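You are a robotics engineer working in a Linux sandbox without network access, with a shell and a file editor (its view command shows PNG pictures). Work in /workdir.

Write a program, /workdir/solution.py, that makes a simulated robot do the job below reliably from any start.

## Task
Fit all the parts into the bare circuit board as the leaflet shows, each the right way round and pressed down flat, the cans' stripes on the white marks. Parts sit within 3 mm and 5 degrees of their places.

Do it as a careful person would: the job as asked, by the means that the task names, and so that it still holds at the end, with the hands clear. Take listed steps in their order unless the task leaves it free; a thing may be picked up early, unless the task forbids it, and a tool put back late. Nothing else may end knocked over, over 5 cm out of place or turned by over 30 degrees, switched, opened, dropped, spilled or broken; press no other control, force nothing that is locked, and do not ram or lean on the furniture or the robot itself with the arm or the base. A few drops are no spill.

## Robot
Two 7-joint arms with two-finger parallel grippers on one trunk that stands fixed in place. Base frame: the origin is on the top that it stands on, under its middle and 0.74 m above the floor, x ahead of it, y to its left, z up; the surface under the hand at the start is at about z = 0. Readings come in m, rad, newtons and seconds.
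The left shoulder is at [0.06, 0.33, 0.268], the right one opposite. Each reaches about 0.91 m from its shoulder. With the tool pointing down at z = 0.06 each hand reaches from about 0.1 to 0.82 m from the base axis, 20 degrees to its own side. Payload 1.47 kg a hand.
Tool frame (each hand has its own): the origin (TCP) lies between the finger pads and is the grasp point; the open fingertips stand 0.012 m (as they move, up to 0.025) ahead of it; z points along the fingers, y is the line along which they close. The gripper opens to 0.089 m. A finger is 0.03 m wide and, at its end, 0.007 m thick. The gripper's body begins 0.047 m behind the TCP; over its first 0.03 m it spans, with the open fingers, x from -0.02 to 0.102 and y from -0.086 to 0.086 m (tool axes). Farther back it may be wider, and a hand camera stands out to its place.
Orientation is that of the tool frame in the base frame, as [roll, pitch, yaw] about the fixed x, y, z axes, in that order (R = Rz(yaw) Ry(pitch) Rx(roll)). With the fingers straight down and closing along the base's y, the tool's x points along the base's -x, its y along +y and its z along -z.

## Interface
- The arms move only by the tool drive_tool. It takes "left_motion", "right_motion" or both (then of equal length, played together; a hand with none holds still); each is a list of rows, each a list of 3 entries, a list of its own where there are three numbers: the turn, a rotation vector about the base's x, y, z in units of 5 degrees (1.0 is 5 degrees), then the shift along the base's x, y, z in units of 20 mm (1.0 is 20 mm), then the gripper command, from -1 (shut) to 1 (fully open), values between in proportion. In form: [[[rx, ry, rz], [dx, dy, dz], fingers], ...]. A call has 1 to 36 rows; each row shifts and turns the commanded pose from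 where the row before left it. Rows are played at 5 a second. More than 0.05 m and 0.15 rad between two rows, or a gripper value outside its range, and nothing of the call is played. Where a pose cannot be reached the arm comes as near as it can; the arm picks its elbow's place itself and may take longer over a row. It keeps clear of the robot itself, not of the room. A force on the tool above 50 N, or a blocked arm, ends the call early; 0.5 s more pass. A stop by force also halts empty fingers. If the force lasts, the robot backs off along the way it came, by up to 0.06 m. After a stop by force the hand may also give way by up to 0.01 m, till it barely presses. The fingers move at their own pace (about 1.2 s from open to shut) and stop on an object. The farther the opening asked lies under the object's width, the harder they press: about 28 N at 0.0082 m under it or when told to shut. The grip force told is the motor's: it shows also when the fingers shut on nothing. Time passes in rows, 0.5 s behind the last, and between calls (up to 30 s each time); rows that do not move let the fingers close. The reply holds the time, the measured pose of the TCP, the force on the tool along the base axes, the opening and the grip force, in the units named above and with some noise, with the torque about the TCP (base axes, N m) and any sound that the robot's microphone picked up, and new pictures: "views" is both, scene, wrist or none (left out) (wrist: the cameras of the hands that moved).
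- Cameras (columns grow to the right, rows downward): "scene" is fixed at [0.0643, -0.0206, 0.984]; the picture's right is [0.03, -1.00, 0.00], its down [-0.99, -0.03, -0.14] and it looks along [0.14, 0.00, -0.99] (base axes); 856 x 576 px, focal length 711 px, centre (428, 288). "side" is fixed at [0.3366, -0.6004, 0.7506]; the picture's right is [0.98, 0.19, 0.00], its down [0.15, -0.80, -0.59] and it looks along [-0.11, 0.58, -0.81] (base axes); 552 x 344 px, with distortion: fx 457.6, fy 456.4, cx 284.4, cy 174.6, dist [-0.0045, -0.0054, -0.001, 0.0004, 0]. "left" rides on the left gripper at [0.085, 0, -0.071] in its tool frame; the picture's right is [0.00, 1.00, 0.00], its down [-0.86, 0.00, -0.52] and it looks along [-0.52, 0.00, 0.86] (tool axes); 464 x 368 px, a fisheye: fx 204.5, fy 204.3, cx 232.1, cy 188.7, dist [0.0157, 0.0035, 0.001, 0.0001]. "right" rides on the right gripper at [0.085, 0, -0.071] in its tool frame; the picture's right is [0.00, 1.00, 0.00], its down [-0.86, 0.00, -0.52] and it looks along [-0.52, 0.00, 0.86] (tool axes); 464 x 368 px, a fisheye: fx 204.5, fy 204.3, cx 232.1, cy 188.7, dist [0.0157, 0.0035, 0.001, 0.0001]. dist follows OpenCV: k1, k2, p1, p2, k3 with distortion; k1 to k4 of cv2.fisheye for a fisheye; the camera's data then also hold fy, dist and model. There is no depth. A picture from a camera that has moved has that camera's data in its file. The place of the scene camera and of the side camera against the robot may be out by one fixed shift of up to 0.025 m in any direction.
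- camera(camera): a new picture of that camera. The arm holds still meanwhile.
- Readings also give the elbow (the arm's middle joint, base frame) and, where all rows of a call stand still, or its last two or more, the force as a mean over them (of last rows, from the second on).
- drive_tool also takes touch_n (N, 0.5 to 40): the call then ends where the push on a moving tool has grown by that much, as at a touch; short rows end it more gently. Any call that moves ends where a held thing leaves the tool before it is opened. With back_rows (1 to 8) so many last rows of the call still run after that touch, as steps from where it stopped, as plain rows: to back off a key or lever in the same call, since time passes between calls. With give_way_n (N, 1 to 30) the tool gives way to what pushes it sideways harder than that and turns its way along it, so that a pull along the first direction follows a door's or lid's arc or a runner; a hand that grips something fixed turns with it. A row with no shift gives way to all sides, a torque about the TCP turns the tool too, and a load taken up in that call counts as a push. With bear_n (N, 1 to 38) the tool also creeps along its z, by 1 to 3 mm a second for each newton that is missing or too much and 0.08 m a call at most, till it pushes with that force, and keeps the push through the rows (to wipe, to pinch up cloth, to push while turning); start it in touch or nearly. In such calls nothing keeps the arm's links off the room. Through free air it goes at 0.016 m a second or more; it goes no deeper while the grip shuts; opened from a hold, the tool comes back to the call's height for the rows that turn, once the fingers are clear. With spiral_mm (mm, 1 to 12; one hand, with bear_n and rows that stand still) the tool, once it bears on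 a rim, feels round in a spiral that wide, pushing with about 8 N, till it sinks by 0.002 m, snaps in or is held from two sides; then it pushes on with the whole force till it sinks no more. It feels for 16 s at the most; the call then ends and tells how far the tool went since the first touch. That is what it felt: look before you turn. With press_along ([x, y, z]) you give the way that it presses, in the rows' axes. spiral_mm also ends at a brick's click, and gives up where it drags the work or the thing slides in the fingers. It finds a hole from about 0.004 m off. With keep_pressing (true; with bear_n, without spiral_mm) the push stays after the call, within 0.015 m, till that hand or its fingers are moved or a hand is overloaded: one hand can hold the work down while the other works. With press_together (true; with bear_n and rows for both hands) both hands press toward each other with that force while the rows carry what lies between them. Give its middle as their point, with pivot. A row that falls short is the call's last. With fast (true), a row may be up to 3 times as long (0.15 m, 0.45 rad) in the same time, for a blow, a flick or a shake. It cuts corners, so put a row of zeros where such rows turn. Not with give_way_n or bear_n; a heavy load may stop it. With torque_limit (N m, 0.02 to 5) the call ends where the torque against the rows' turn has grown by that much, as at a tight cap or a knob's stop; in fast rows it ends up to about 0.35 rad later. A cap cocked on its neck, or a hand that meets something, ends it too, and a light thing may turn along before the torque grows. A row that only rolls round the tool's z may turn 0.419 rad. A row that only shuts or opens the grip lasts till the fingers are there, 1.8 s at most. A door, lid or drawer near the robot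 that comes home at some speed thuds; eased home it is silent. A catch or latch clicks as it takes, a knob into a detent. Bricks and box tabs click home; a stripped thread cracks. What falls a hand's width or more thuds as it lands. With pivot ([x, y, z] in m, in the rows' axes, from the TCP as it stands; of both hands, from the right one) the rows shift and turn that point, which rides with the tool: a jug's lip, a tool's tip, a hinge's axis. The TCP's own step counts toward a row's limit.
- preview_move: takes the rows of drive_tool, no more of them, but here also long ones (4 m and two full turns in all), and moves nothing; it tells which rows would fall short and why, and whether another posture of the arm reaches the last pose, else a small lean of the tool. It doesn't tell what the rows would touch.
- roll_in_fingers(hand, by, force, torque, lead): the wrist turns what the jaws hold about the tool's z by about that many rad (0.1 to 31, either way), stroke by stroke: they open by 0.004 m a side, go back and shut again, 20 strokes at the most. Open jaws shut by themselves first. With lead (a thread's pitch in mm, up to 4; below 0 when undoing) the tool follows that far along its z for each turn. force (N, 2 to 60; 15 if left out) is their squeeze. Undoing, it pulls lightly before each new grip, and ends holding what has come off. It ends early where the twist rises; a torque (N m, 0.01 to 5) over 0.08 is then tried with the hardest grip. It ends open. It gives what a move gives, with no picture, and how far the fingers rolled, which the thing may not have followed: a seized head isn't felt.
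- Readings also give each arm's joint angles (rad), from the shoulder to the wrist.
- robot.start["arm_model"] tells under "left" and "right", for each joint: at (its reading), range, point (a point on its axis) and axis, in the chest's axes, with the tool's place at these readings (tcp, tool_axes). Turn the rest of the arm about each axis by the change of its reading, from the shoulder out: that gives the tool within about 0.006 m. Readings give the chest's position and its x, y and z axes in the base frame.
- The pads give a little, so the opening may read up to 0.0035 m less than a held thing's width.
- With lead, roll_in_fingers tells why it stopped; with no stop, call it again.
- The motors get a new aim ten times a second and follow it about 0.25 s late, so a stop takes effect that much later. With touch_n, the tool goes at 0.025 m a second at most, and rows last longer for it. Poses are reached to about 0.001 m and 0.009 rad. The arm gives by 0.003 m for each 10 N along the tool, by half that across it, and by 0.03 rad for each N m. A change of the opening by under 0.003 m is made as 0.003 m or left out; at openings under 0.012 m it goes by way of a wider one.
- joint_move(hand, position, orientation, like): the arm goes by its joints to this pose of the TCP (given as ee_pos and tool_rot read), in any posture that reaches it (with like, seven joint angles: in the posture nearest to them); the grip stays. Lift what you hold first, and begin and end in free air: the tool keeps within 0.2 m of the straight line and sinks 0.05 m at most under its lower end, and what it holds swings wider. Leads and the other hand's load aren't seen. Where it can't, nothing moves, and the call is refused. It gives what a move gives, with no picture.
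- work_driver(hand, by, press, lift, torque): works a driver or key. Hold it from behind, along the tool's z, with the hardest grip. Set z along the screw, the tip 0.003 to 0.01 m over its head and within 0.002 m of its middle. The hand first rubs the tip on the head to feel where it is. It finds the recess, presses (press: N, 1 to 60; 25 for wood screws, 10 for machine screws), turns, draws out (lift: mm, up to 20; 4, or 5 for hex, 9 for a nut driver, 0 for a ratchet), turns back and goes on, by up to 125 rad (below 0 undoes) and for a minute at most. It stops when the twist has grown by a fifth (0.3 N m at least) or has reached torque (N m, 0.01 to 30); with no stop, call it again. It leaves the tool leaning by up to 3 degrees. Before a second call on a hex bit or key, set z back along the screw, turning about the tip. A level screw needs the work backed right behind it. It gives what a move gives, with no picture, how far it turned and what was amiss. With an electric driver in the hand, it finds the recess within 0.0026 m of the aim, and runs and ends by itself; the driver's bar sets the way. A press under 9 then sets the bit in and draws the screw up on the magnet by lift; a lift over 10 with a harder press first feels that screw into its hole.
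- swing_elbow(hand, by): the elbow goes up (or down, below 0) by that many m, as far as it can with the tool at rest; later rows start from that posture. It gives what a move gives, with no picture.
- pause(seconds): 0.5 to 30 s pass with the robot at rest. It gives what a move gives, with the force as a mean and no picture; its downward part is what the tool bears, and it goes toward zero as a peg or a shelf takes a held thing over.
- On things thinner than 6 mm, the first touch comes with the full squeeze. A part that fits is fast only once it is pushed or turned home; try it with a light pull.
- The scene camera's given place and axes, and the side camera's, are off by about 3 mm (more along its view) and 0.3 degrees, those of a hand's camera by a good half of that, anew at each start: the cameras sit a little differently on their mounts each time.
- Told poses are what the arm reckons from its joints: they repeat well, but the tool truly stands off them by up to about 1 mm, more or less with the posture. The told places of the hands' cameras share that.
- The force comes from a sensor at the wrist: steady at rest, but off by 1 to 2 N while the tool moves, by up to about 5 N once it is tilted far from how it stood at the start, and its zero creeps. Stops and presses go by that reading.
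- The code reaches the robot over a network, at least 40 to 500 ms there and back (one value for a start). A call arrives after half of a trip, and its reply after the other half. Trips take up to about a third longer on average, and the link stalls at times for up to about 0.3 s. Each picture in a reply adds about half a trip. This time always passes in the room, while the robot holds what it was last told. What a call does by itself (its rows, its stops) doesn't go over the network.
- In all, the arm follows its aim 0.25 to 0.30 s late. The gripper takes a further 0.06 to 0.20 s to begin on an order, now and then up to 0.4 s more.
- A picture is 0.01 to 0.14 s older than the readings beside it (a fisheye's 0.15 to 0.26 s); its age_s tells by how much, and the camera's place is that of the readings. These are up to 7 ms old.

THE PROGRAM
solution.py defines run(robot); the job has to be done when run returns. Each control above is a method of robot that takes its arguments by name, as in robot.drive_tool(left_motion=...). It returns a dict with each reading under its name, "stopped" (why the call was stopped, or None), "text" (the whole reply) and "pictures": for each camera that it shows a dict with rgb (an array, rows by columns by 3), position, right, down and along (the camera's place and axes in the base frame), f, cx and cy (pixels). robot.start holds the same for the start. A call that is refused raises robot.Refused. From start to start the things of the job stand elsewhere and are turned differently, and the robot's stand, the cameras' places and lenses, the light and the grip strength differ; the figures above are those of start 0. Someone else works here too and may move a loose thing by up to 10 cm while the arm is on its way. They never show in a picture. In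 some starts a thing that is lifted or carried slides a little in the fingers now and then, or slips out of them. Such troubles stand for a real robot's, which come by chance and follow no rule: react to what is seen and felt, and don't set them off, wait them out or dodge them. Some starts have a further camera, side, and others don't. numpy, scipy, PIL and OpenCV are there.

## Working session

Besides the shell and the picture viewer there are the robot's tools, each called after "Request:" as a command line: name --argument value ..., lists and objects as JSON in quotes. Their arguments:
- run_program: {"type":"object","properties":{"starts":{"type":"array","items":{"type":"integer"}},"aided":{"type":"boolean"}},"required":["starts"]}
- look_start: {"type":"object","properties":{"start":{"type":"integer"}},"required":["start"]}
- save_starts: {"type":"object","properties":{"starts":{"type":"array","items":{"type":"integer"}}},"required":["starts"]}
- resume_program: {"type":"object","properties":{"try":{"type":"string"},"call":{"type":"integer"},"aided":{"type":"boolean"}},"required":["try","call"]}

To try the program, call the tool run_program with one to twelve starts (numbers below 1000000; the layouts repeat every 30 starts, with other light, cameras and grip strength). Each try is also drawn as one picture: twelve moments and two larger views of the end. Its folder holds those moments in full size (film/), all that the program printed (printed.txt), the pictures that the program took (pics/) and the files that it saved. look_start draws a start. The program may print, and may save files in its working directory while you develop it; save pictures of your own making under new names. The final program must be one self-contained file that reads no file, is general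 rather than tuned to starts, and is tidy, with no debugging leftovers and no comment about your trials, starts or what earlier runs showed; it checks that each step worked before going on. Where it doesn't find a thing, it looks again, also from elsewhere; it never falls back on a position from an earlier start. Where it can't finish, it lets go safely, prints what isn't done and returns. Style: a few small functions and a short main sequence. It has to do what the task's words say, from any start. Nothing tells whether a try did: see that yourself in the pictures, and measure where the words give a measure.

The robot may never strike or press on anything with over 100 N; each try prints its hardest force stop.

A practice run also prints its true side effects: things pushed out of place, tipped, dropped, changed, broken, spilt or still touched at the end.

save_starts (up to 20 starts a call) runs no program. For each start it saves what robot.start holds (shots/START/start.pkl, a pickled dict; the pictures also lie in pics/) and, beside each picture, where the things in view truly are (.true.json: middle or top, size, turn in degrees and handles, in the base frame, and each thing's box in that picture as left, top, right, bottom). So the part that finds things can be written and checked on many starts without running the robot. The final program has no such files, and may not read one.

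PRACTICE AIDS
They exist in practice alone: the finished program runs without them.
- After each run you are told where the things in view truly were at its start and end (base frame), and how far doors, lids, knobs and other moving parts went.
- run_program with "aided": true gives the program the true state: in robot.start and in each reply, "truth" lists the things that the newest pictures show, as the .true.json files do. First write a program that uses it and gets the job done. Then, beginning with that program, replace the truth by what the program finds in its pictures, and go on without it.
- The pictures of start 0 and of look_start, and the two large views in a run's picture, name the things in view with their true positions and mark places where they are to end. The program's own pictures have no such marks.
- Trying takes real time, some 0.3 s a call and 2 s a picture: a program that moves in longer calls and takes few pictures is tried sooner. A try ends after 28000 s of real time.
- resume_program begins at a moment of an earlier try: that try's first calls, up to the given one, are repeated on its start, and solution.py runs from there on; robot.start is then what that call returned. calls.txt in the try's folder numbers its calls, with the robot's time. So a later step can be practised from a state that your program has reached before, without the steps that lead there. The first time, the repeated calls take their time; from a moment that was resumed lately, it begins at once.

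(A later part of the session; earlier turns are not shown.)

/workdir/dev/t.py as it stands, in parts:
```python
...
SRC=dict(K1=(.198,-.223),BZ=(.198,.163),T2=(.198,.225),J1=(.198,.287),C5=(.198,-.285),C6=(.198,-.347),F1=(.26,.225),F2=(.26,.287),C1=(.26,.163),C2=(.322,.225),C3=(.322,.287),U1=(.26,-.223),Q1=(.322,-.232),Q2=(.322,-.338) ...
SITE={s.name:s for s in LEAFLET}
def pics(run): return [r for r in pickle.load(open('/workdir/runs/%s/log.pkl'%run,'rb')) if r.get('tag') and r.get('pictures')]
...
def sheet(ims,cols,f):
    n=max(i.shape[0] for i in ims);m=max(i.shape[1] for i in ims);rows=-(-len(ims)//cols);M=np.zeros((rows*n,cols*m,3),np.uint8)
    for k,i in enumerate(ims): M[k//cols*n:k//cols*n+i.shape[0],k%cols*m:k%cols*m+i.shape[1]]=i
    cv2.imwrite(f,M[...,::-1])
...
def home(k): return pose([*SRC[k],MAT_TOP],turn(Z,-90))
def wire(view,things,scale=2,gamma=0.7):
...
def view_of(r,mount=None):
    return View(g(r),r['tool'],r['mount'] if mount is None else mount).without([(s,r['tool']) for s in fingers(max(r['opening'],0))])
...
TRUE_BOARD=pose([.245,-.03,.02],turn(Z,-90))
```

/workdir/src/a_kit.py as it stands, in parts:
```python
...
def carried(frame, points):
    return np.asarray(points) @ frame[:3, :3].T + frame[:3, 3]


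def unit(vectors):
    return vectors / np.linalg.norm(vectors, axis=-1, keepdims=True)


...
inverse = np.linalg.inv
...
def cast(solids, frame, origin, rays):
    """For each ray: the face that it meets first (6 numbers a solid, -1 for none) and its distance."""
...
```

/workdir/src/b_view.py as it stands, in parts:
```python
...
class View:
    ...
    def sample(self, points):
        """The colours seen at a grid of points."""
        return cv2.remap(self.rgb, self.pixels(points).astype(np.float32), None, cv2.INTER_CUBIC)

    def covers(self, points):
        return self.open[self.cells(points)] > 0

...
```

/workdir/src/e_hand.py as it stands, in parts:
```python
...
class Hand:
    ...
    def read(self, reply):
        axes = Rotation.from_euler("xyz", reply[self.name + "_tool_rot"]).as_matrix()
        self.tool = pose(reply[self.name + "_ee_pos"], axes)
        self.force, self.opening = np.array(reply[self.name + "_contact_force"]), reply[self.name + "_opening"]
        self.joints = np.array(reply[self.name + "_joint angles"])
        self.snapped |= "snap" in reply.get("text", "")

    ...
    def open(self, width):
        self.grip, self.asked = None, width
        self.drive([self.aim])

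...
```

```bash
cd /workdir && grep -v -e ' press ' -e '  caught' -e '  free' -e PREVIEW runs/027_start1/trace.txt | cut -c1-260 | head -120
```

```text
[  33] cal right [244.9 -30.1  20.4][ 0.1  0.2 -0. ] [ 85.3  -0.7 -71.4]
[  97] cal left [245.2 -29.1  20.6][0.1 0.2 0.2] [ 84.1   0.7 -72.3]
[ 123] ===== K1 call 77
[ 123] choose left [(0.23, 'l', 166, 15, '*'), (0.38, 'l', -14, 15), (0.46, 'r', 127, 15)] 0.22
[ 144] confirm [ 198.2 -223.6   14.6][0.  0.  0.2] -> [ 198.8 -222.5   14.6][-0.   0.   0.2]
[ 156] closed 15.4 15.1 [0.3 0.  0.2] [ 0.  -0.1  0. ]
[ 159] DROPPED at [ 201.  -184.9  130.2]
[ 159] TROUBLE forced drop ['fit', 'fetch_and_insert', 'insert', 'catches', 'approach', '_drop_travel']
[ 179] spots [[199.0, -223.0, 21.0]]
[ 217] lying 5 (array([ 198.5, -222.6,   21.8]), 'axis', array([  0.,   0., 100.]), 'up', array([ -0.,   0., 100.])) [('blue relay', -90.0, [198.0, -223.0, 19.0])]
[ 217] choose left [(0.05, 'l', 255, 19, '*'), (0.1, 'l', 256, 19), (0.1, 'l', 255, 19)] 0.05
[ 250] closed 19.0 18.7 [-0.2  0.  -0.4] [-0.5 -0.1  0.2]
[ 305] TROUBLE the part did not go home ['_run', 'fit', 'fetch_and_insert', 'insert', 'push_home']
[ 323] spots [[208.0, -110.0, 34.0]]
[ 368] lying 6 (array([ 207.1, -109.7,   35.1]), 'axis', array([-1. , 10.8, 99.4]), 'up', array([10.9,  0.9, 99.4])) [('blue relay', 90.0, [207.0, -111.0, 32.0])]
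[ 368] choose left [(0.05, 'l', 253, 19, '*'), (0.05, 'l', 73, 19), (0.05, 'l', 162, 15)] 0.05
[ 401] closed 19.0 19.3 [ 0.1  0.  -0.3] [-0.3  0.2  0.4]
[ 477] TROUBLE the part did not go home ['_run', 'fit', 'fetch_and_insert', 'insert', 'push_home']
[ 500] spots [[207.0, -110.0, 34.0]]
[ 615] spots [[206.0, -110.0, 34.0]]
[ 615] TROUBLE the part was not found ['_run', 'fit', 'fetch_and_insert', 'search']
[ 657] spots []
[ 766] spots [[206.0, -111.0, 34.0]]
[ 831] lying 6 (array([ 206.4, -109.9,   35.3]), 'axis', array([99.6,  2.3,  8.8]), 'up', array([-10.8,  99. ,   8.8])) [('blue relay', 90.0, [206.0, -111.0, 32.0])]
[ 831] choose left [(0.3, 'l', 75, 19, '*'), (0.31, 'r', 59, 19), (0.45, 'l', 75, 19)] 0.3
[ 868] closed 19.0 19.3 [0.3 0.  0.2] [-0.2  0.1 -0.5]
[ 905] held [ 0.3 -0.9  0.8][-0.7 -0.2  1.8] [('blue relay', 0.0, [279.0, -28.0, 165.0])]
[ 914] closed 19.0 19.3 [-0.2  0.  -0.1] [ 0.6  0.  -0.4]
[1430] TROUBLE the pins did not find their holes ['_run', 'fit', 'fetch_and_insert', 'insert', 'catches']
[1430] choose right [(0.7, 'r', 244, 19), (0.7, 'r', 150, 19, '*'), (0.7, 'r', 242, 19)] 0.7
[1439] TROUBLE the right hand did not get where it was sent ['fit', 'free_hands', 'lay_down', '_drop_travel', 'travel', 'move']
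[1439] choose right [(0.7, 'r', 244, 19), (0.7, 'r', 150, 19, '*'), (0.7, 'r', 242, 19)] 0.7
[1456] laid [ 244.2 -160.8  130.1]
[1476] spots [[246.0, 4.0, 30.0]]
[1521] lying 6 (array([244.3,   1.8,  28.2]), 'axis', array([  -0.8, -100. ,    0. ]), 'up', array([  -0., -100.,    0.])) [('blue relay', 180.0, [244.0, 2.0, 31.0])]
[1521] choose right [(0.3, 'r', 152, 19, '*'), (0.45, 'r', 152, 19), (0.46, 'l', 329, 19)] 0.3
[1553] closed 19.0 18.7 [0.2 0.  0. ] [-0.5  0.2 -0.1]
[1588] held [-0.5  0.6  0.5][-0.4  0.8 -0.7] [('blue relay', 0.0, [280.0, 23.0, 169.0])]
[1602] closed 19.0 19.3 [ 0.2  0.  -0.1] [ 2.2  0.4 -0.1]
[2157] TROUBLE the pins did not find their holes ['_run', 'fit', 'fetch_and_insert', 'insert', 'catches']
[2157] choose left [(0.7, 'l', 243, 19), (0.7, 'l', 151, 19, '*'), (0.7, 'l', 246, 19)] 0.7
[2164] TROUBLE the left hand did not get where it was sent ['fit', 'free_hands', 'lay_down', '_drop_travel', 'travel', 'move']
[2164] choose left [(0.7, 'l', 243, 19), (0.7, 'l', 151, 19), (0.7, 'l', 246, 19)] 0.97
[2181] laid [300.1  11.6 130.3]
[2181] ===== F1 call 1350
[2187] choose right [(0.01, 'r', 70, 19, '*'), (0.06, 'r', 250, 19), (0.07, 'l', 28, 19)] 0.01
[2195] confirm [260.  226.2  14.6][0.  0.  0.2] -> [260.5 224.8  14.4][-0.  0. -0.]
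[2206] closed 19.0 19.3 [ 0.   0.  -0.3] [-0.7  0.7 -0.3]
[2256] ===== C1 call 1399
[2256] choose right [(0.49, 'r', 68, 16, '*'), (0.5, 'l', 40, 16), (0.79, 'r', 248, 16)] 0.49
[2262] confirm [259.5 163.4  14.6][0.  0.  0.2] -> [259.7 162.7  14.4][-0. -0. -0.]
[2273] closed 16.0 16.0 [-0.5  0.  -0.6] [ 0.   0.2 -0.5]
[2276] DROPPED at [271.4  91.9 130. ]
[2276] TROUBLE forced drop ['fit', 'fetch_and_insert', 'insert', 'likely_turns', 'check_roll', '_drop_travel']
[2294] spots [[-123.0, 144.0, 5.0], [-111.0, -174.0, 4.0], [-110.0, -20.0, 9.0], [-103.0, -161.0, 11.0], [-112.0, -64.0, 2.0]]
[2366] lying 6 False []
[2491] spots []
[2491] TROUBLE the part was not found ['_run', 'fit', 'fetch_and_insert', 'search']
[2529] spots [[-155.0, -277.0, 7.0], [-127.0, 205.0, 10.0], [-174.0, -304.0, 9.0], [-133.0, -319.0, 14.0]]
[2593] lying 4 False []
[2707] spots []
[2707] TROUBLE the part was not found ['_run', 'fit', 'fetch_and_insert', 'search']
[2746] spots [[-154.0, -274.0, 7.0], [-127.0, -312.0, 9.0], [-162.0, -288.0, 4.0]]
[2860] spots []
[2860] TROUBLE the part was not found ['_run', 'fit', 'fetch_and_insert', 'search']
[2898] spots [[-151.0, -266.0, 9.0], [-171.0, -290.0, 3.0], [-139.0, -251.0, 14.0], [-124.0, -313.0, 11.0]]
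[3013] spots []
[3013] TROUBLE the part was not found ['_run', 'fit', 'fetch_and_insert', 'search']
[3052] spots [[-123.0, 207.0, 9.0], [-181.0, -315.0, -4.0], [-136.0, -324.0, 13.0]]
[3106] lying 3 False []
[3116] TROUBLE the right hand did not get where it was sent ['search', 'inspect', 'make_way_for', 'park', '_drop_travel', 'travel', 'move']
[3116] spots []
[3121] TROUBLE the right hand did not get where it was sent ['ever_wider_views', 'look_round', 'make_way_for', 'park', '_drop_travel', 'travel', 'move']
[3121] spots []
[3127] TROUBLE the right hand did not get where it was sent ['ever_wider_views', 'look_round', 'make_way_for', 'park', '_drop_travel', 'travel', 'move']
```

```bash
cd /workdir && cat > dev/v27.py <<'EOF'
exec(open('/workdir/dev/v26.py').read().split("if __name__")[0])
L=pics('027_start1')
import itertools
groups=[(k,list(v)) for k,v in itertools.groupby(L,key=lambda r:r['tag'])]
if __name__=='__main__':
    for i,(k,v) in enumerate(groups): print(i,k,len(v),v[0]['arm'],round(v[0]['time']))
EOF
python3 dev/v27.py
```

```text
0 (None, 'calibrate') 7 right 8
1 (None, 'look_round') 4 right 44
2 (None, 'calibrate') 7 left 72
3 (None, 'look_round') 4 left 108
4 ('K1', 'take_standing') 1 left 144
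5 ('K1', 'look_round') 3 left 166
6 ('K1', 'inspect') 5 left 193
7 ('K1', 'look_round') 3 left 310
8 ('K1', 'inspect') 6 left 338
9 ('K1', 'look_round') 42 left 488
10 ('K1', 'inspect') 6 left 801
11 ('K1', 'hand_over') 4 right 889
12 ('K1', 'look_round') 3 right 1464
13 ('K1', 'inspect') 6 right 1491
14 ('K1', 'hand_over') 4 left 1573
15 ('F1', 'take_standing') 1 right 2195
16 ('C1', 'take_standing') 1 right 2262
17 ('C1', 'look_round') 3 right 2281
18 ('C1', 'inspect') 6 left 2324
19 ('C1', 'look_round') 21 right 2399
20 ('C1', 'inspect') 5 right 2557
21 ('C1', 'look_round') 63 right 2615
22 ('C1', 'inspect') 4 right 3078
```

```bash
cd /workdir && cat > /tmp/a.py <<'EOF'
exec(open('/workdir/dev/v27.py').read().split("if __name__")[0])
def cropat(p,v,r=0.022,n=220):
    a=unit(p-v.place);b=unit(np.cross(a,Z));c=np.cross(a,b)
    t=np.linspace(-1,1,n)*r;P=p+np.dstack(np.meshgrid(t,t))@np.array([b,c])
    return np.ascontiguousarray((255*(np.clip(v.sample(P),0,255)/255)**.7).astype(np.uint8))
ims=[]
for gi,p in((10,(.2064,-.11,.034)),(11,(.279,-.028,.168)),(13,(.244,.002,.029)),(14,(.28,.023,.169))):
    vs=groups[gi][1]
    ims+=[cropat(np.array(p),view_of(r)) for r in vs]+[np.zeros((220,220,3),np.uint8)]*(6-len(vs))
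sheet(ims,6,'v/a.png')
EOF
python3 /tmp/a.py
```

```text
Traceback (most recent call last):
  File "/tmp/a.py", line 1, in <module>
    exec(open('/workdir/dev/v27.py').read().split("if __name__")[0])
    ~~~~^^^^^^^^^^^^^^^^^^^^^^^^^^^^^^^^^^^^^^^^^^^^^^^^^^^^^^^^^^^^
  File "<string>", line 1
    exec(open('/workdir/dev/v26.py').read().split("
                                                  ^
SyntaxError: unterminated string literal (detected at line 1)
```

View /workdir/v/a.png

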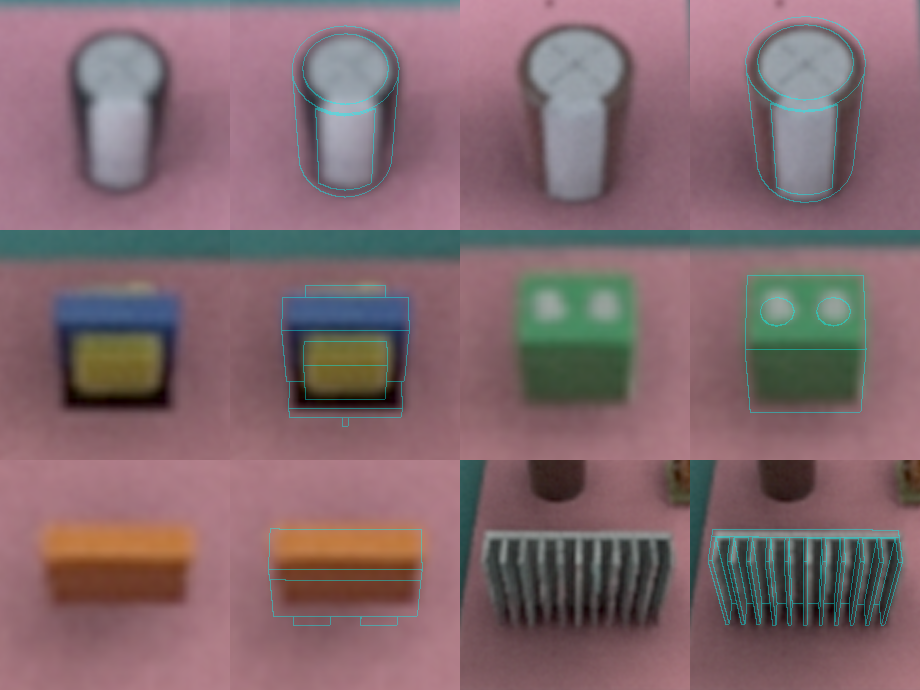

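```bash
cd /workdir && cat >> dev/t.py <<'EOF'
def crop(kind,F,v,n=230,edges=True,margin=.003):
    mid=carried(F,kind.middle);a=unit(mid-v.place);b=unit(np.cross(a,Z));c=np.cross(a,b)
    t=np.linspace(-1,1,n)*(kind.radius+margin);P=mid+np.dstack(np.meshgrid(t,t))@np.array([b,c])
    im=np.ascontiguousarray((255*(np.clip(v.sample(P),0,255)/255)**.7).astype(np.uint8))
    if edges:
        f=cast(kind.whole,F,v.place,unit(P-v.place))[0].reshape(n,n);e=np.zeros((n,n),bool);e[1:]|=f[1:]!=f[:-1];e[:,1:]|=f[:,1:]!=f[:,:-1]
        im[e]=(0.6*im[e]+0.4*np.array((0,255,255))).astype(np.uint8)
    return im
def cropat(p,v,r=0.022,n=220):
    a=unit(p-v.place);b=unit(np.cross(a,Z));c=np.cross(a,b)
    t=np.linspace(-1,1,n)*r;P=p+np.dstack(np.meshgrid(t,t))@np.array([b,c])
    return np.ascontiguousarray((255*(np.clip(v.sample(P),0,255)/255)**.7).astype(np.uint8))
def grouped(run): return [(k,list(v)) for k,v in itertools.groupby(pics(run),key=lambda r:r['tag'])]
EOF
cat > /tmp/a.py <<'EOF'
exec(open('/workdir/dev/t.py').read())
groups=grouped('027_start1')
ims=[]
for gi,p in((10,(.2064,-.11,.034)),(11,(.279,-.028,.168)),(13,(.244,.002,.029)),(14,(.28,.023,.169))):
    vs=groups[gi][1]
    ims+=[cropat(np.array(p),view_of(r)) for r in vs]+[np.zeros((220,220,3),np.uint8)]*(6-len(vs))
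sheet(ims,6,'v/a.png')
EOF
python3 /tmp/a.py
```

```text
(no output)
```

View /workdir/v/a.png

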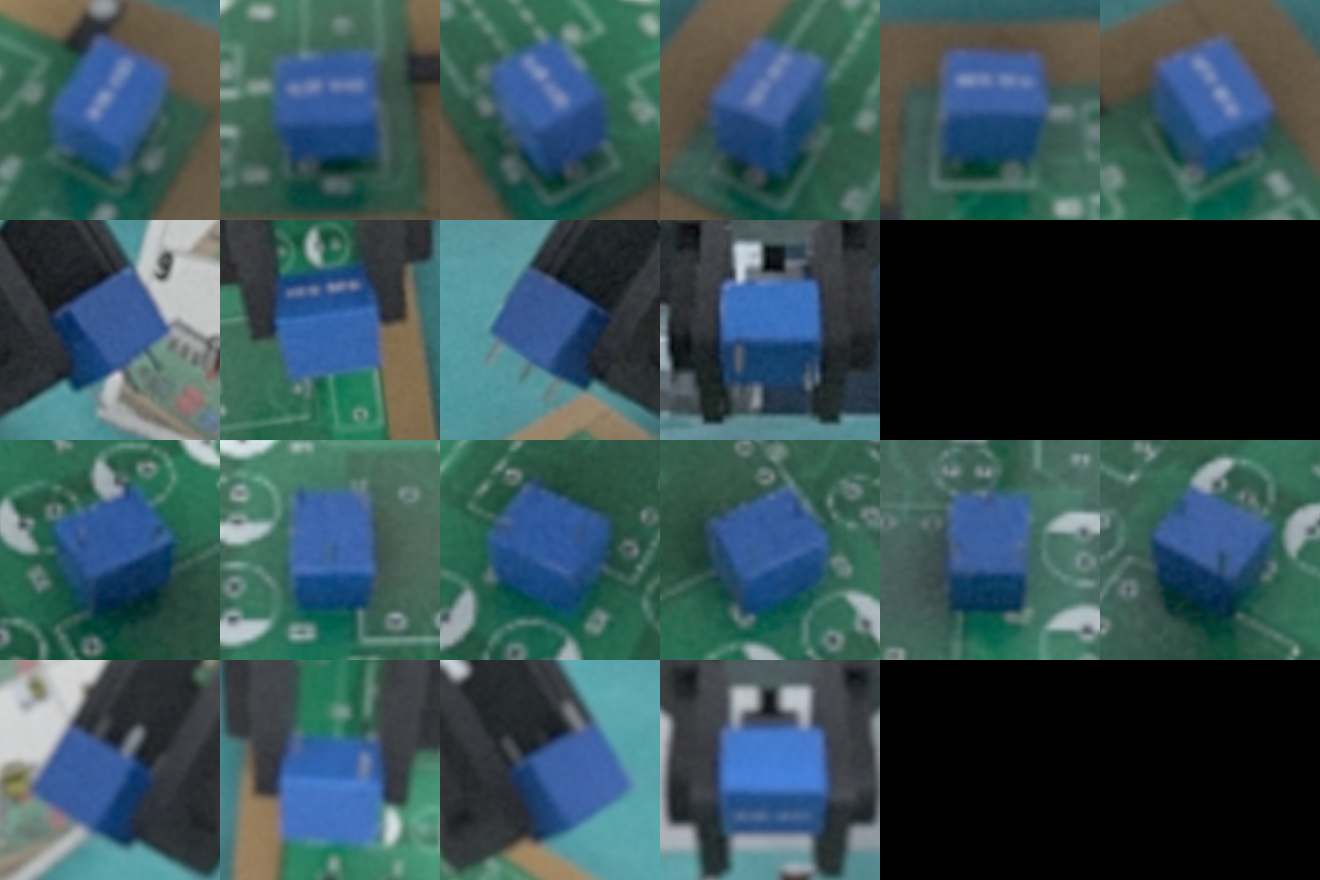

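```bash
cd /workdir && grep -e ' press ' -e '  caught' -e '  free' -e '=====' -e STOPPED -e heard runs/027_start1/trace.txt | cut -c1-260 | awk '$0 ~ /^\[ *(2[0-9][0-9]|3[0-9][0-9]|4[0-9][0-9]|9[0-9][0-9]|22[0-9][0-9])\]/'; grep -h -e ' press ' -e '=====' runs/020_start1/trace.txt | cut -c1-220 | head -70
```

```text
[ 268]  press 6  [ 0.3 -0.   5.9][-0.1 -0.3  0.1] 11.7/0 9.5/0 7.2/1 6.3/3 5.9/10
[ 271]   caught
[ 279]  press 41  [ 0.2 -0.1 -1.6][-0.2  0.3  0. ] 5.7/9 5.7/15 5.7/20 5.7/22 5.7/28 5.7/33 5.4/37 -1.5/24
[ 282]   caught
[ 304]  press 41  top 9.2/0 7.2/-0 5.1/-0 4.5/5 4.4/10 4.4/17 4.3/20 4.2/24 4.2/29 4.2/35 4.1/39 4.1/42
[ 413]  press 6  [-0.2  0.4  6.1][ 0.2 -0.1  0.2] 11.5/-0 9.2/-0 7.2/0 6.1/4 6.1/10
[ 415]   caught
[ 425]  press 41  [-0.1  0.2 -3.3][-0.3 -0.3  0.1] 6.0/10 5.9/14 5.7/18 5.6/22 5.6/28 5.6/32 5.2/34 4.9/38 -3.3/24
[ 427]   free
[ 432]  press 6  [ 0.9 -0.5 -1.1][0.2 0.3 0.2] 1.2/-0 -1.1/-0
[ 434]   free
[ 440]  press 6  [ 0.4  0.1 -1.5][0.2 0.3 0.2] 2.8/-0 0.6/0 -1.5/-0
[ 443]   free
[ 448]  press 6  [-0.2  0.3 -1.5][0.4 0.1 0.4] 2.6/-0 0.4/-0 -1.5/-2
[ 451]   caught
[ 451]  press 41  [ 0.1 -0.1 -2.2][0.3 0.2 0.2] 
[ 454]   caught
[ 475]  press 41  top 9.0/-0 6.9/0 5.1/1 4.4/6 4.4/10 4.3/17 4.3/21 4.2/24 4.2/28 4.1/34 4.1/38 4.1/42
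[ 959]  press 6  [ 0.7  0.5 -0.1][-0. -0.  0.] 12.3/-0 10.0/0 7.7/0 5.1/0 2.8/0 1.1/0 -0.1/6
[ 962]   free
[ 970]  press 6  [0.1 0.4 0. ][ 0.1 -0.   0. ] 5.1/0 2.7/-0 0.4/0 0.0/5 0.0/10
[ 972]   free
[ 980]  press 6  [-0.1  0.5 -0.2][ 0.1 -0.2 -0. ] 4.9/0 3.0/0 0.1/0 -0.2/4 -0.2/10
[ 982]   free
[ 990]  press 6  [ 0.9 -0.2 -0.3][ 0.1 -0.2 -0. ] 4.4/0 2.2/0 0.2/0 -0.3/4 -0.3/10
[ 993]   free
[2218]  press 6  [0.8 0.  5.5][-0.  -0.  -0.2] 11.3/0 9.3/-0 7.5/1 6.4/4 5.5/8
[2221]   caught
[2231]  press 41  [ 1.9  0.6 -1.7][ 0.1 -0.2 -0.1] 5.3/9 5.3/12 5.3/16 3.9/17 3.4/22 2.5/22 0.9/24 -0.3/24 -1.7/27
[2233]   caught
[2255]  press 41 SNAP top 9.6/0 7.4/0 5.0/0 2.7/0 1.5/3 1.4/7 1.2/13 1.4/16 1.3/19 1.2/23 -1.5/20
[2256] ===== C1 call 1399
[ 116] ===== K1 call 68
[ 164] press seated [-0.2  0.4  0.4][-0.2 -0.1  0.2] path 9.6/-0 7.8/-0 6.5/2 5.7/8 5.2/10 4.3/12 3.6/15 3.2/20 1.1/18
[ 168] ===== BZ call 92
[ 202] press seated [-0.7  0.   0.3][0.1 0.1 0.2] path 9.6/0 7.6/-0 4.9/2 3.9/4 2.5/7 0.3/6
[ 206] ===== T2 call 114
[ 239] press seated [0.3 0.1 0.6][-0.   0.1  0. ] path 10.0/-1 7.5/-0 5.7/0 3.4/3 2.5/5 0.6/4
[ 244] ===== J1 call 135
[ 272] press seated [-0.3  0.3  0.6][0.2 0.1 0.1] path 10.3/0 7.7/-0 5.8/1 4.0/5 2.9/6 0.7/7
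[ 276] ===== C5 call 156
[ 323] press missed [-0.7 -2.2  5.9][-0.2  0.  -0.2] path 9.6/0 7.2/1 6.2/3 5.9/6 5.9/14 5.9/18
[ 332] press missed [-0.3 -1.2  5.7][-0.3 -0.1 -0.2] path 7.9/0 6.5/2 5.8/7 5.8/13 5.7/17
[ 342] press missed [ 0.3 -2.4  5.7][-0.1  0.   0. ] path 8.1/0 5.8/2 5.7/9 5.7/11 5.7/14 5.7/20
[ 354] press seated [-0.2 -0.  -0.4][ 0.1 -0.2  0.1] path 7.7/0 6.5/2 5.3/4 4.8/9 3.5/12 3.1/15 2.9/19 -0.4/17
[ 358] ===== C6 call 208
[ 388] press missed [-0.1 -1.1  6.3][0.1 0.  0.1] path 9.8/-0 7.7/1 6.7/3 6.2/8 6.2/15 6.2/16 6.2/20
[ 398] press missed [-2.3 -2.4  6.3][-0.1 -0.3 -0.3] path 8.4/0 6.4/0 6.4/5 6.4/9 6.4/14 6.2/21
[ 407] press missed [-0.3 -3.2  6.1][ 0.   0.2 -0.1] path 8.7/-0 6.3/0 6.2/4 6.3/9 6.3/15
[ 426] press stuck [-0.1  0.2  2.1][-0.6 -0.1  0. ] path 8.2/0 7.1/2 5.9/5 5.5/9 5.3/12 4.3/14 3.8/17 3.1/21 2.6/25 2.1/27 2.0/34 2.0/34 2.0/39 2.1/44
[ 446] press seated [-0.3 -0.1 -0. ][-0.1  0.1 -0. ] path 10.1/0 7.8/0 5.7/0 3.4/0 1.8/3 1.7/7 1.6/10 1.5/16 1.2/18 -0.3/20
[ 447] ===== F1 call 278
[ 495] press seated [ 0.6 -0.1 -2.3][ 0.3 -0.1 -0.1] path 9.8/0 7.5/1 6.9/4 5.9/7 5.9/11 5.5/18 5.2/16 3.9/20 3.3/24 2.0/24 0.6/26 -2.3/1
[ 499] ===== F2 call 307
[ 534] press missed [-0.   0.1  5.8][ 0.4 -0.1  0.2] path 9.8/0 7.9/0 6.8/3 5.9/6 5.9/13 5.8/16
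[ 549] press stuck [-0.1  0.2 -2.5][0.1 0.1 0.1] path 8.5/0 6.9/3 6.3/6 5.9/12 5.6/17 4.2/18 3.7/20 2.9/24 1.1/24 0.0/26 -2.5/28
[ 570] press seated [ 0.2  1.2 -0.1][ 0.3  0.2 -0. ] path 9.8/0 7.3/0 5.2/0 2.7/0 0.7/0 0.4/6 0.2/10 0.0/14 -0.1/19 -0.6/22
[ 571] ===== C1 call 357
[ 609] press seated [0.7 0.  0.4][ 0.1 -0.2 -0.2] path 10.2/0 7.9/0 6.3/2 5.1/5 3.7/7 2.0/8 0.4/8
[ 613] ===== C2 call 382
[ 644] press seated [0.6 0.  0.6][-0.1  0.1 -0.1] path 9.7/0 7.5/0 5.9/1 4.4/4 3.2/5 0.6/5
[ 649] ===== C3 call 406
[ 687] press seated [1.3 0.4 1.4][-0.1 -0.3 -0. ] path 10.2/0 8.3/0 6.0/4 5.7/11 4.3/10 1.6/10
[ 691] ===== U1 call 431
[ 718] press missed [ 0.2 -1.   6.9][ 0.  -0.2  0.1] path 10.3/1 8.3/0 6.9/4 6.9/12 6.8/23
[ 727] press missed [-1.4 -0.6  6.7][ 0.  -0.2  0.1] path 9.6/0 7.4/2 6.7/6 6.7/14 6.7/23
[ 736] press missed [ 0.2 -1.8  6.6][ 0.  -0.2  0.1] path 9.5/0 6.8/0 6.6/8 6.6/16 6.6/23
[ 746] press seated [-0.5  0.1  0.7][-0.2 -0.2 -0. ] path 8.8/0 7.0/2 6.6/8 4.7/8 3.7/11 0.7/9
[ 750] ===== Q1 call 476
[ 795] press seated [-0.3  0.   1.1][ 0.1 -0.4  0. ] path 10.0/0 8.1/0 6.8/3 5.6/7 4.8/11 3.7/15 1.1/14
[ 799] ===== Q2 call 500
[ 833] press seated [-0.1  0.4 -0. ][0.2 0.2 0. ] path 9.8/-0 7.6/1 6.3/4 5.8/7 4.9/12 4.0/15 3.5/19 3.1/22 -0.0/20
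[ 837] ===== C4 call 524
[ 878] press missed [ 0.6 -0.   6.2][-0.1 -0.   0.1] path 9.3/0 7.5/1 6.2/3 6.2/7 6.2/13 6.2/16
[ 887] press seated [-1.   0.2  0.3][-0.1 -0.2  0.2] path 8.5/0 6.8/2 5.5/5 4.1/6 3.1/8 0.3/7
[ 891] ===== L1 call 558
[ 932] press seated [0.3 0.2 0.1][-0.3  0.  -0.1] path 9.6/0 7.6/0 6.6/3 5.9/6 5.5/10 5.0/12 4.9/16 3.7/17 3.6/21 3.2/23 0.1/20
[ 936] ===== T1 call 585
[ 971] press seated [0.6 0.7 0.8][-0.6  0.   0.1] path 9.9/-0 7.5/-0 6.0/2 5.2/4 4.4/7 3.2/9 1.1/10
```

```bash
cd /workdir && cat > /tmp/a.py <<'EOF'
exec(open('/workdir/dev/t.py').read())
groups=grouped('027_start1')
p=np.array([.273,.169,.022])
ims=[]
for gi in(17,19):
    vs=[view_of(r) for r in groups[gi][1]];vs=[v for v in vs if v.covers(p)]
    vs=sorted(vs,key=lambda v:np.linalg.norm(v.place-p))[:3]
    r=groups[gi][1][0]
    parts=[(SITE[k].kind.hull,f) for k,f in r['loose'].items()]
    print({k:(f[:3,3]*1000).round().tolist() for k,f in r['loose'].items()})
    for v in vs:
        ims.append(wire(v,parts,scale=1))
print([(t['name'],t['centre']) for t in groups[17][1][-1]['truth'] if 'can' in t['name'] or 'cap' in t['name']])
print({k:(f[:3,3]*1000).round().tolist() for k,f in groups[21][1][-1]['loose'].items()})
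sheet(ims,3,'v/a.png')
EOF
python3 /tmp/a.py
```

```text
{'T1': [322.0, 161.0, 15.0], 'Q1': [322.0, -337.0, 15.0], 'Q2': [324.0, -233.0, 15.0], 'C4': [260.0, -348.0, 15.0], 'L1': [260.0, -291.0, 15.0], 'U1': [260.0, -222.0, 15.0], 'C2': [321.0, 226.0, 15.0], 'C3': [320.0, 288.0, 15.0], 'T2': [197.0, 226.0, 15.0], 'C5': [198.0, -286.0, 15.0], 'C6': [198.0, -346.0, 15.0], 'J1': [197.0, 287.0, 15.0], 'F2': [259.0, 288.0, 15.0], 'BZ': [197.0, 163.0, 15.0]}
{'T1': [322.0, 161.0, 15.0], 'Q1': [322.0, -337.0, 15.0], 'Q2': [324.0, -233.0, 15.0], 'C4': [260.0, -348.0, 15.0], 'L1': [260.0, -291.0, 15.0], 'U1': [260.0, -222.0, 15.0], 'C2': [321.0, 226.0, 15.0], 'C3': [320.0, 288.0, 15.0], 'T2': [197.0, 226.0, 15.0], 'C5': [198.0, -286.0, 15.0], 'C6': [198.0, -346.0, 15.0], 'J1': [197.0, 287.0, 15.0], 'F2': [259.0, 288.0, 15.0], 'BZ': [197.0, 163.0, 15.0]}
[('red film capacitor', [0.198, -0.285, 0.021]), ('red film capacitor', [0.198, -0.347, 0.021]), ('black can capacitor', [0.322, 0.287, 0.024]), ('black can capacitor', [0.322, 0.225, 0.024]), ('black can capacitor', [0.273, 0.169, 0.022]), ('brown can capacitor', [0.26, -0.347, 0.031])]
{'T1': [322.0, 160.0, 15.0], 'Q1': [322.0, -337.0, 15.0], 'Q2': [323.0, -231.0, 15.0], 'C4': [260.0, -348.0, 15.0], 'L1': [259.0, -292.0, 15.0], 'U1': [260.0, -223.0, 15.0], 'C2': [322.0, 226.0, 15.0], 'C3': [321.0, 288.0, 15.0], 'T2': [198.0, 226.0, 15.0], 'C5': [198.0, -286.0, 15.0], 'C6': [198.0, -347.0, 15.0], 'J1': [197.0, 288.0, 15.0], 'F2': [259.0, 288.0, 15.0], 'BZ': [274.0, 172.0, 15.0]}
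```

View /workdir/v/a.png

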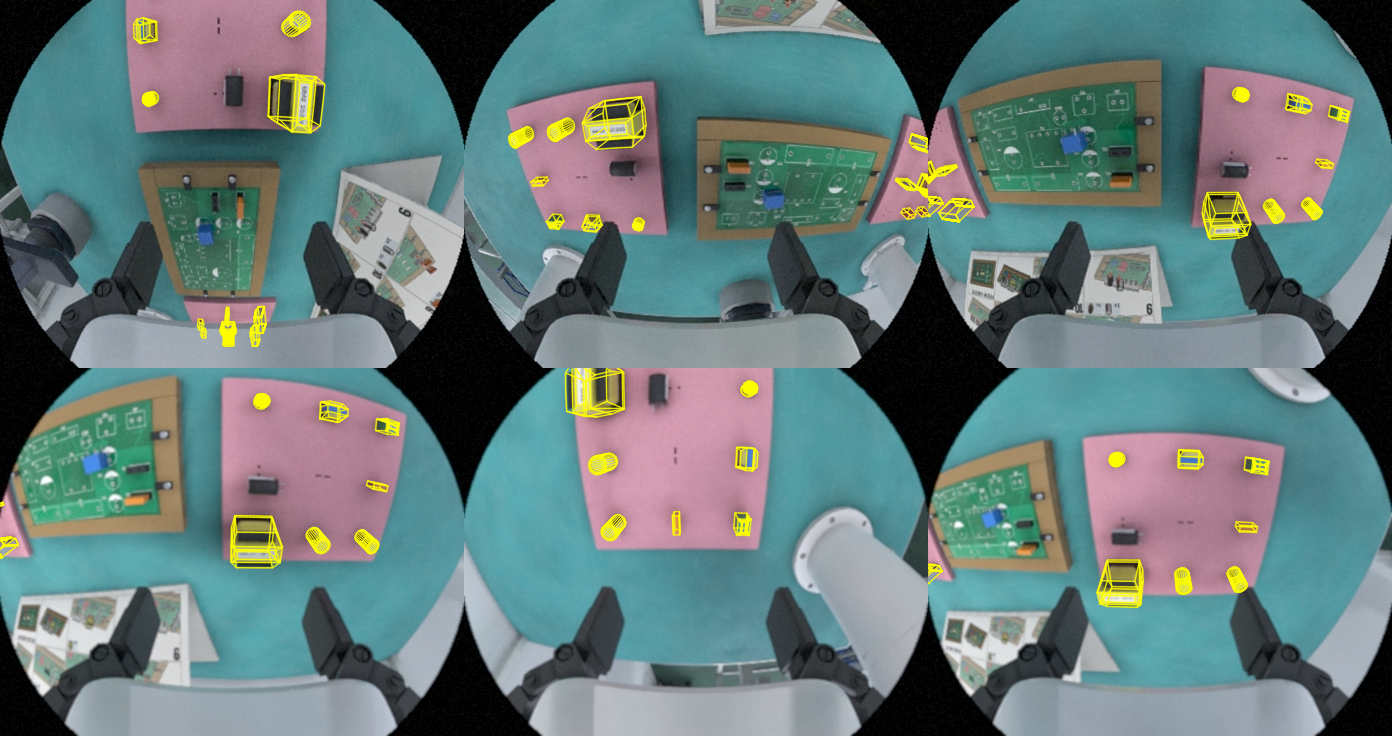

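```bash
cd /workdir && cat > /tmp/a.py <<'EOF'
exec(open('/workdir/dev/t.py').read())
ims=[]
for run in('020_start2',):
    for r in pics(run):
        if r['tag'][1]=='take_standing' and r['tag'][0] in 'K1 BZ T2 J1 C5 F1 C1 U1 Q1 C4 L1 T1'.split():
            s=SITE[r['tag'][0]];v=view_of(r);T=min([home(k) for k in SRC if SITE[k].kind is s.kind],key=lambda F:np.linalg.norm((F-r['tool'])[:2,3]))
            T=r['board']@inverse(TRUE_BOARD)@T
            ims+=[crop(s.kind,T,v,220,edges=False)]
sheet(ims,6,'v/a.png')
r=grouped('027_start1')[13][1][0]
print([t for t in r['truth'] if 'relay' in t['name']])
EOF
python3 /tmp/a.py
```

```text
[{'name': 'blue relay', 'centre': [0.244, 0.002, 0.031], 'size': [0.019, 0.015, 0.022], 'yaw': 180.0, 'tilt': 180, 'foot_top_z': [0.02, 0.042]}]
```

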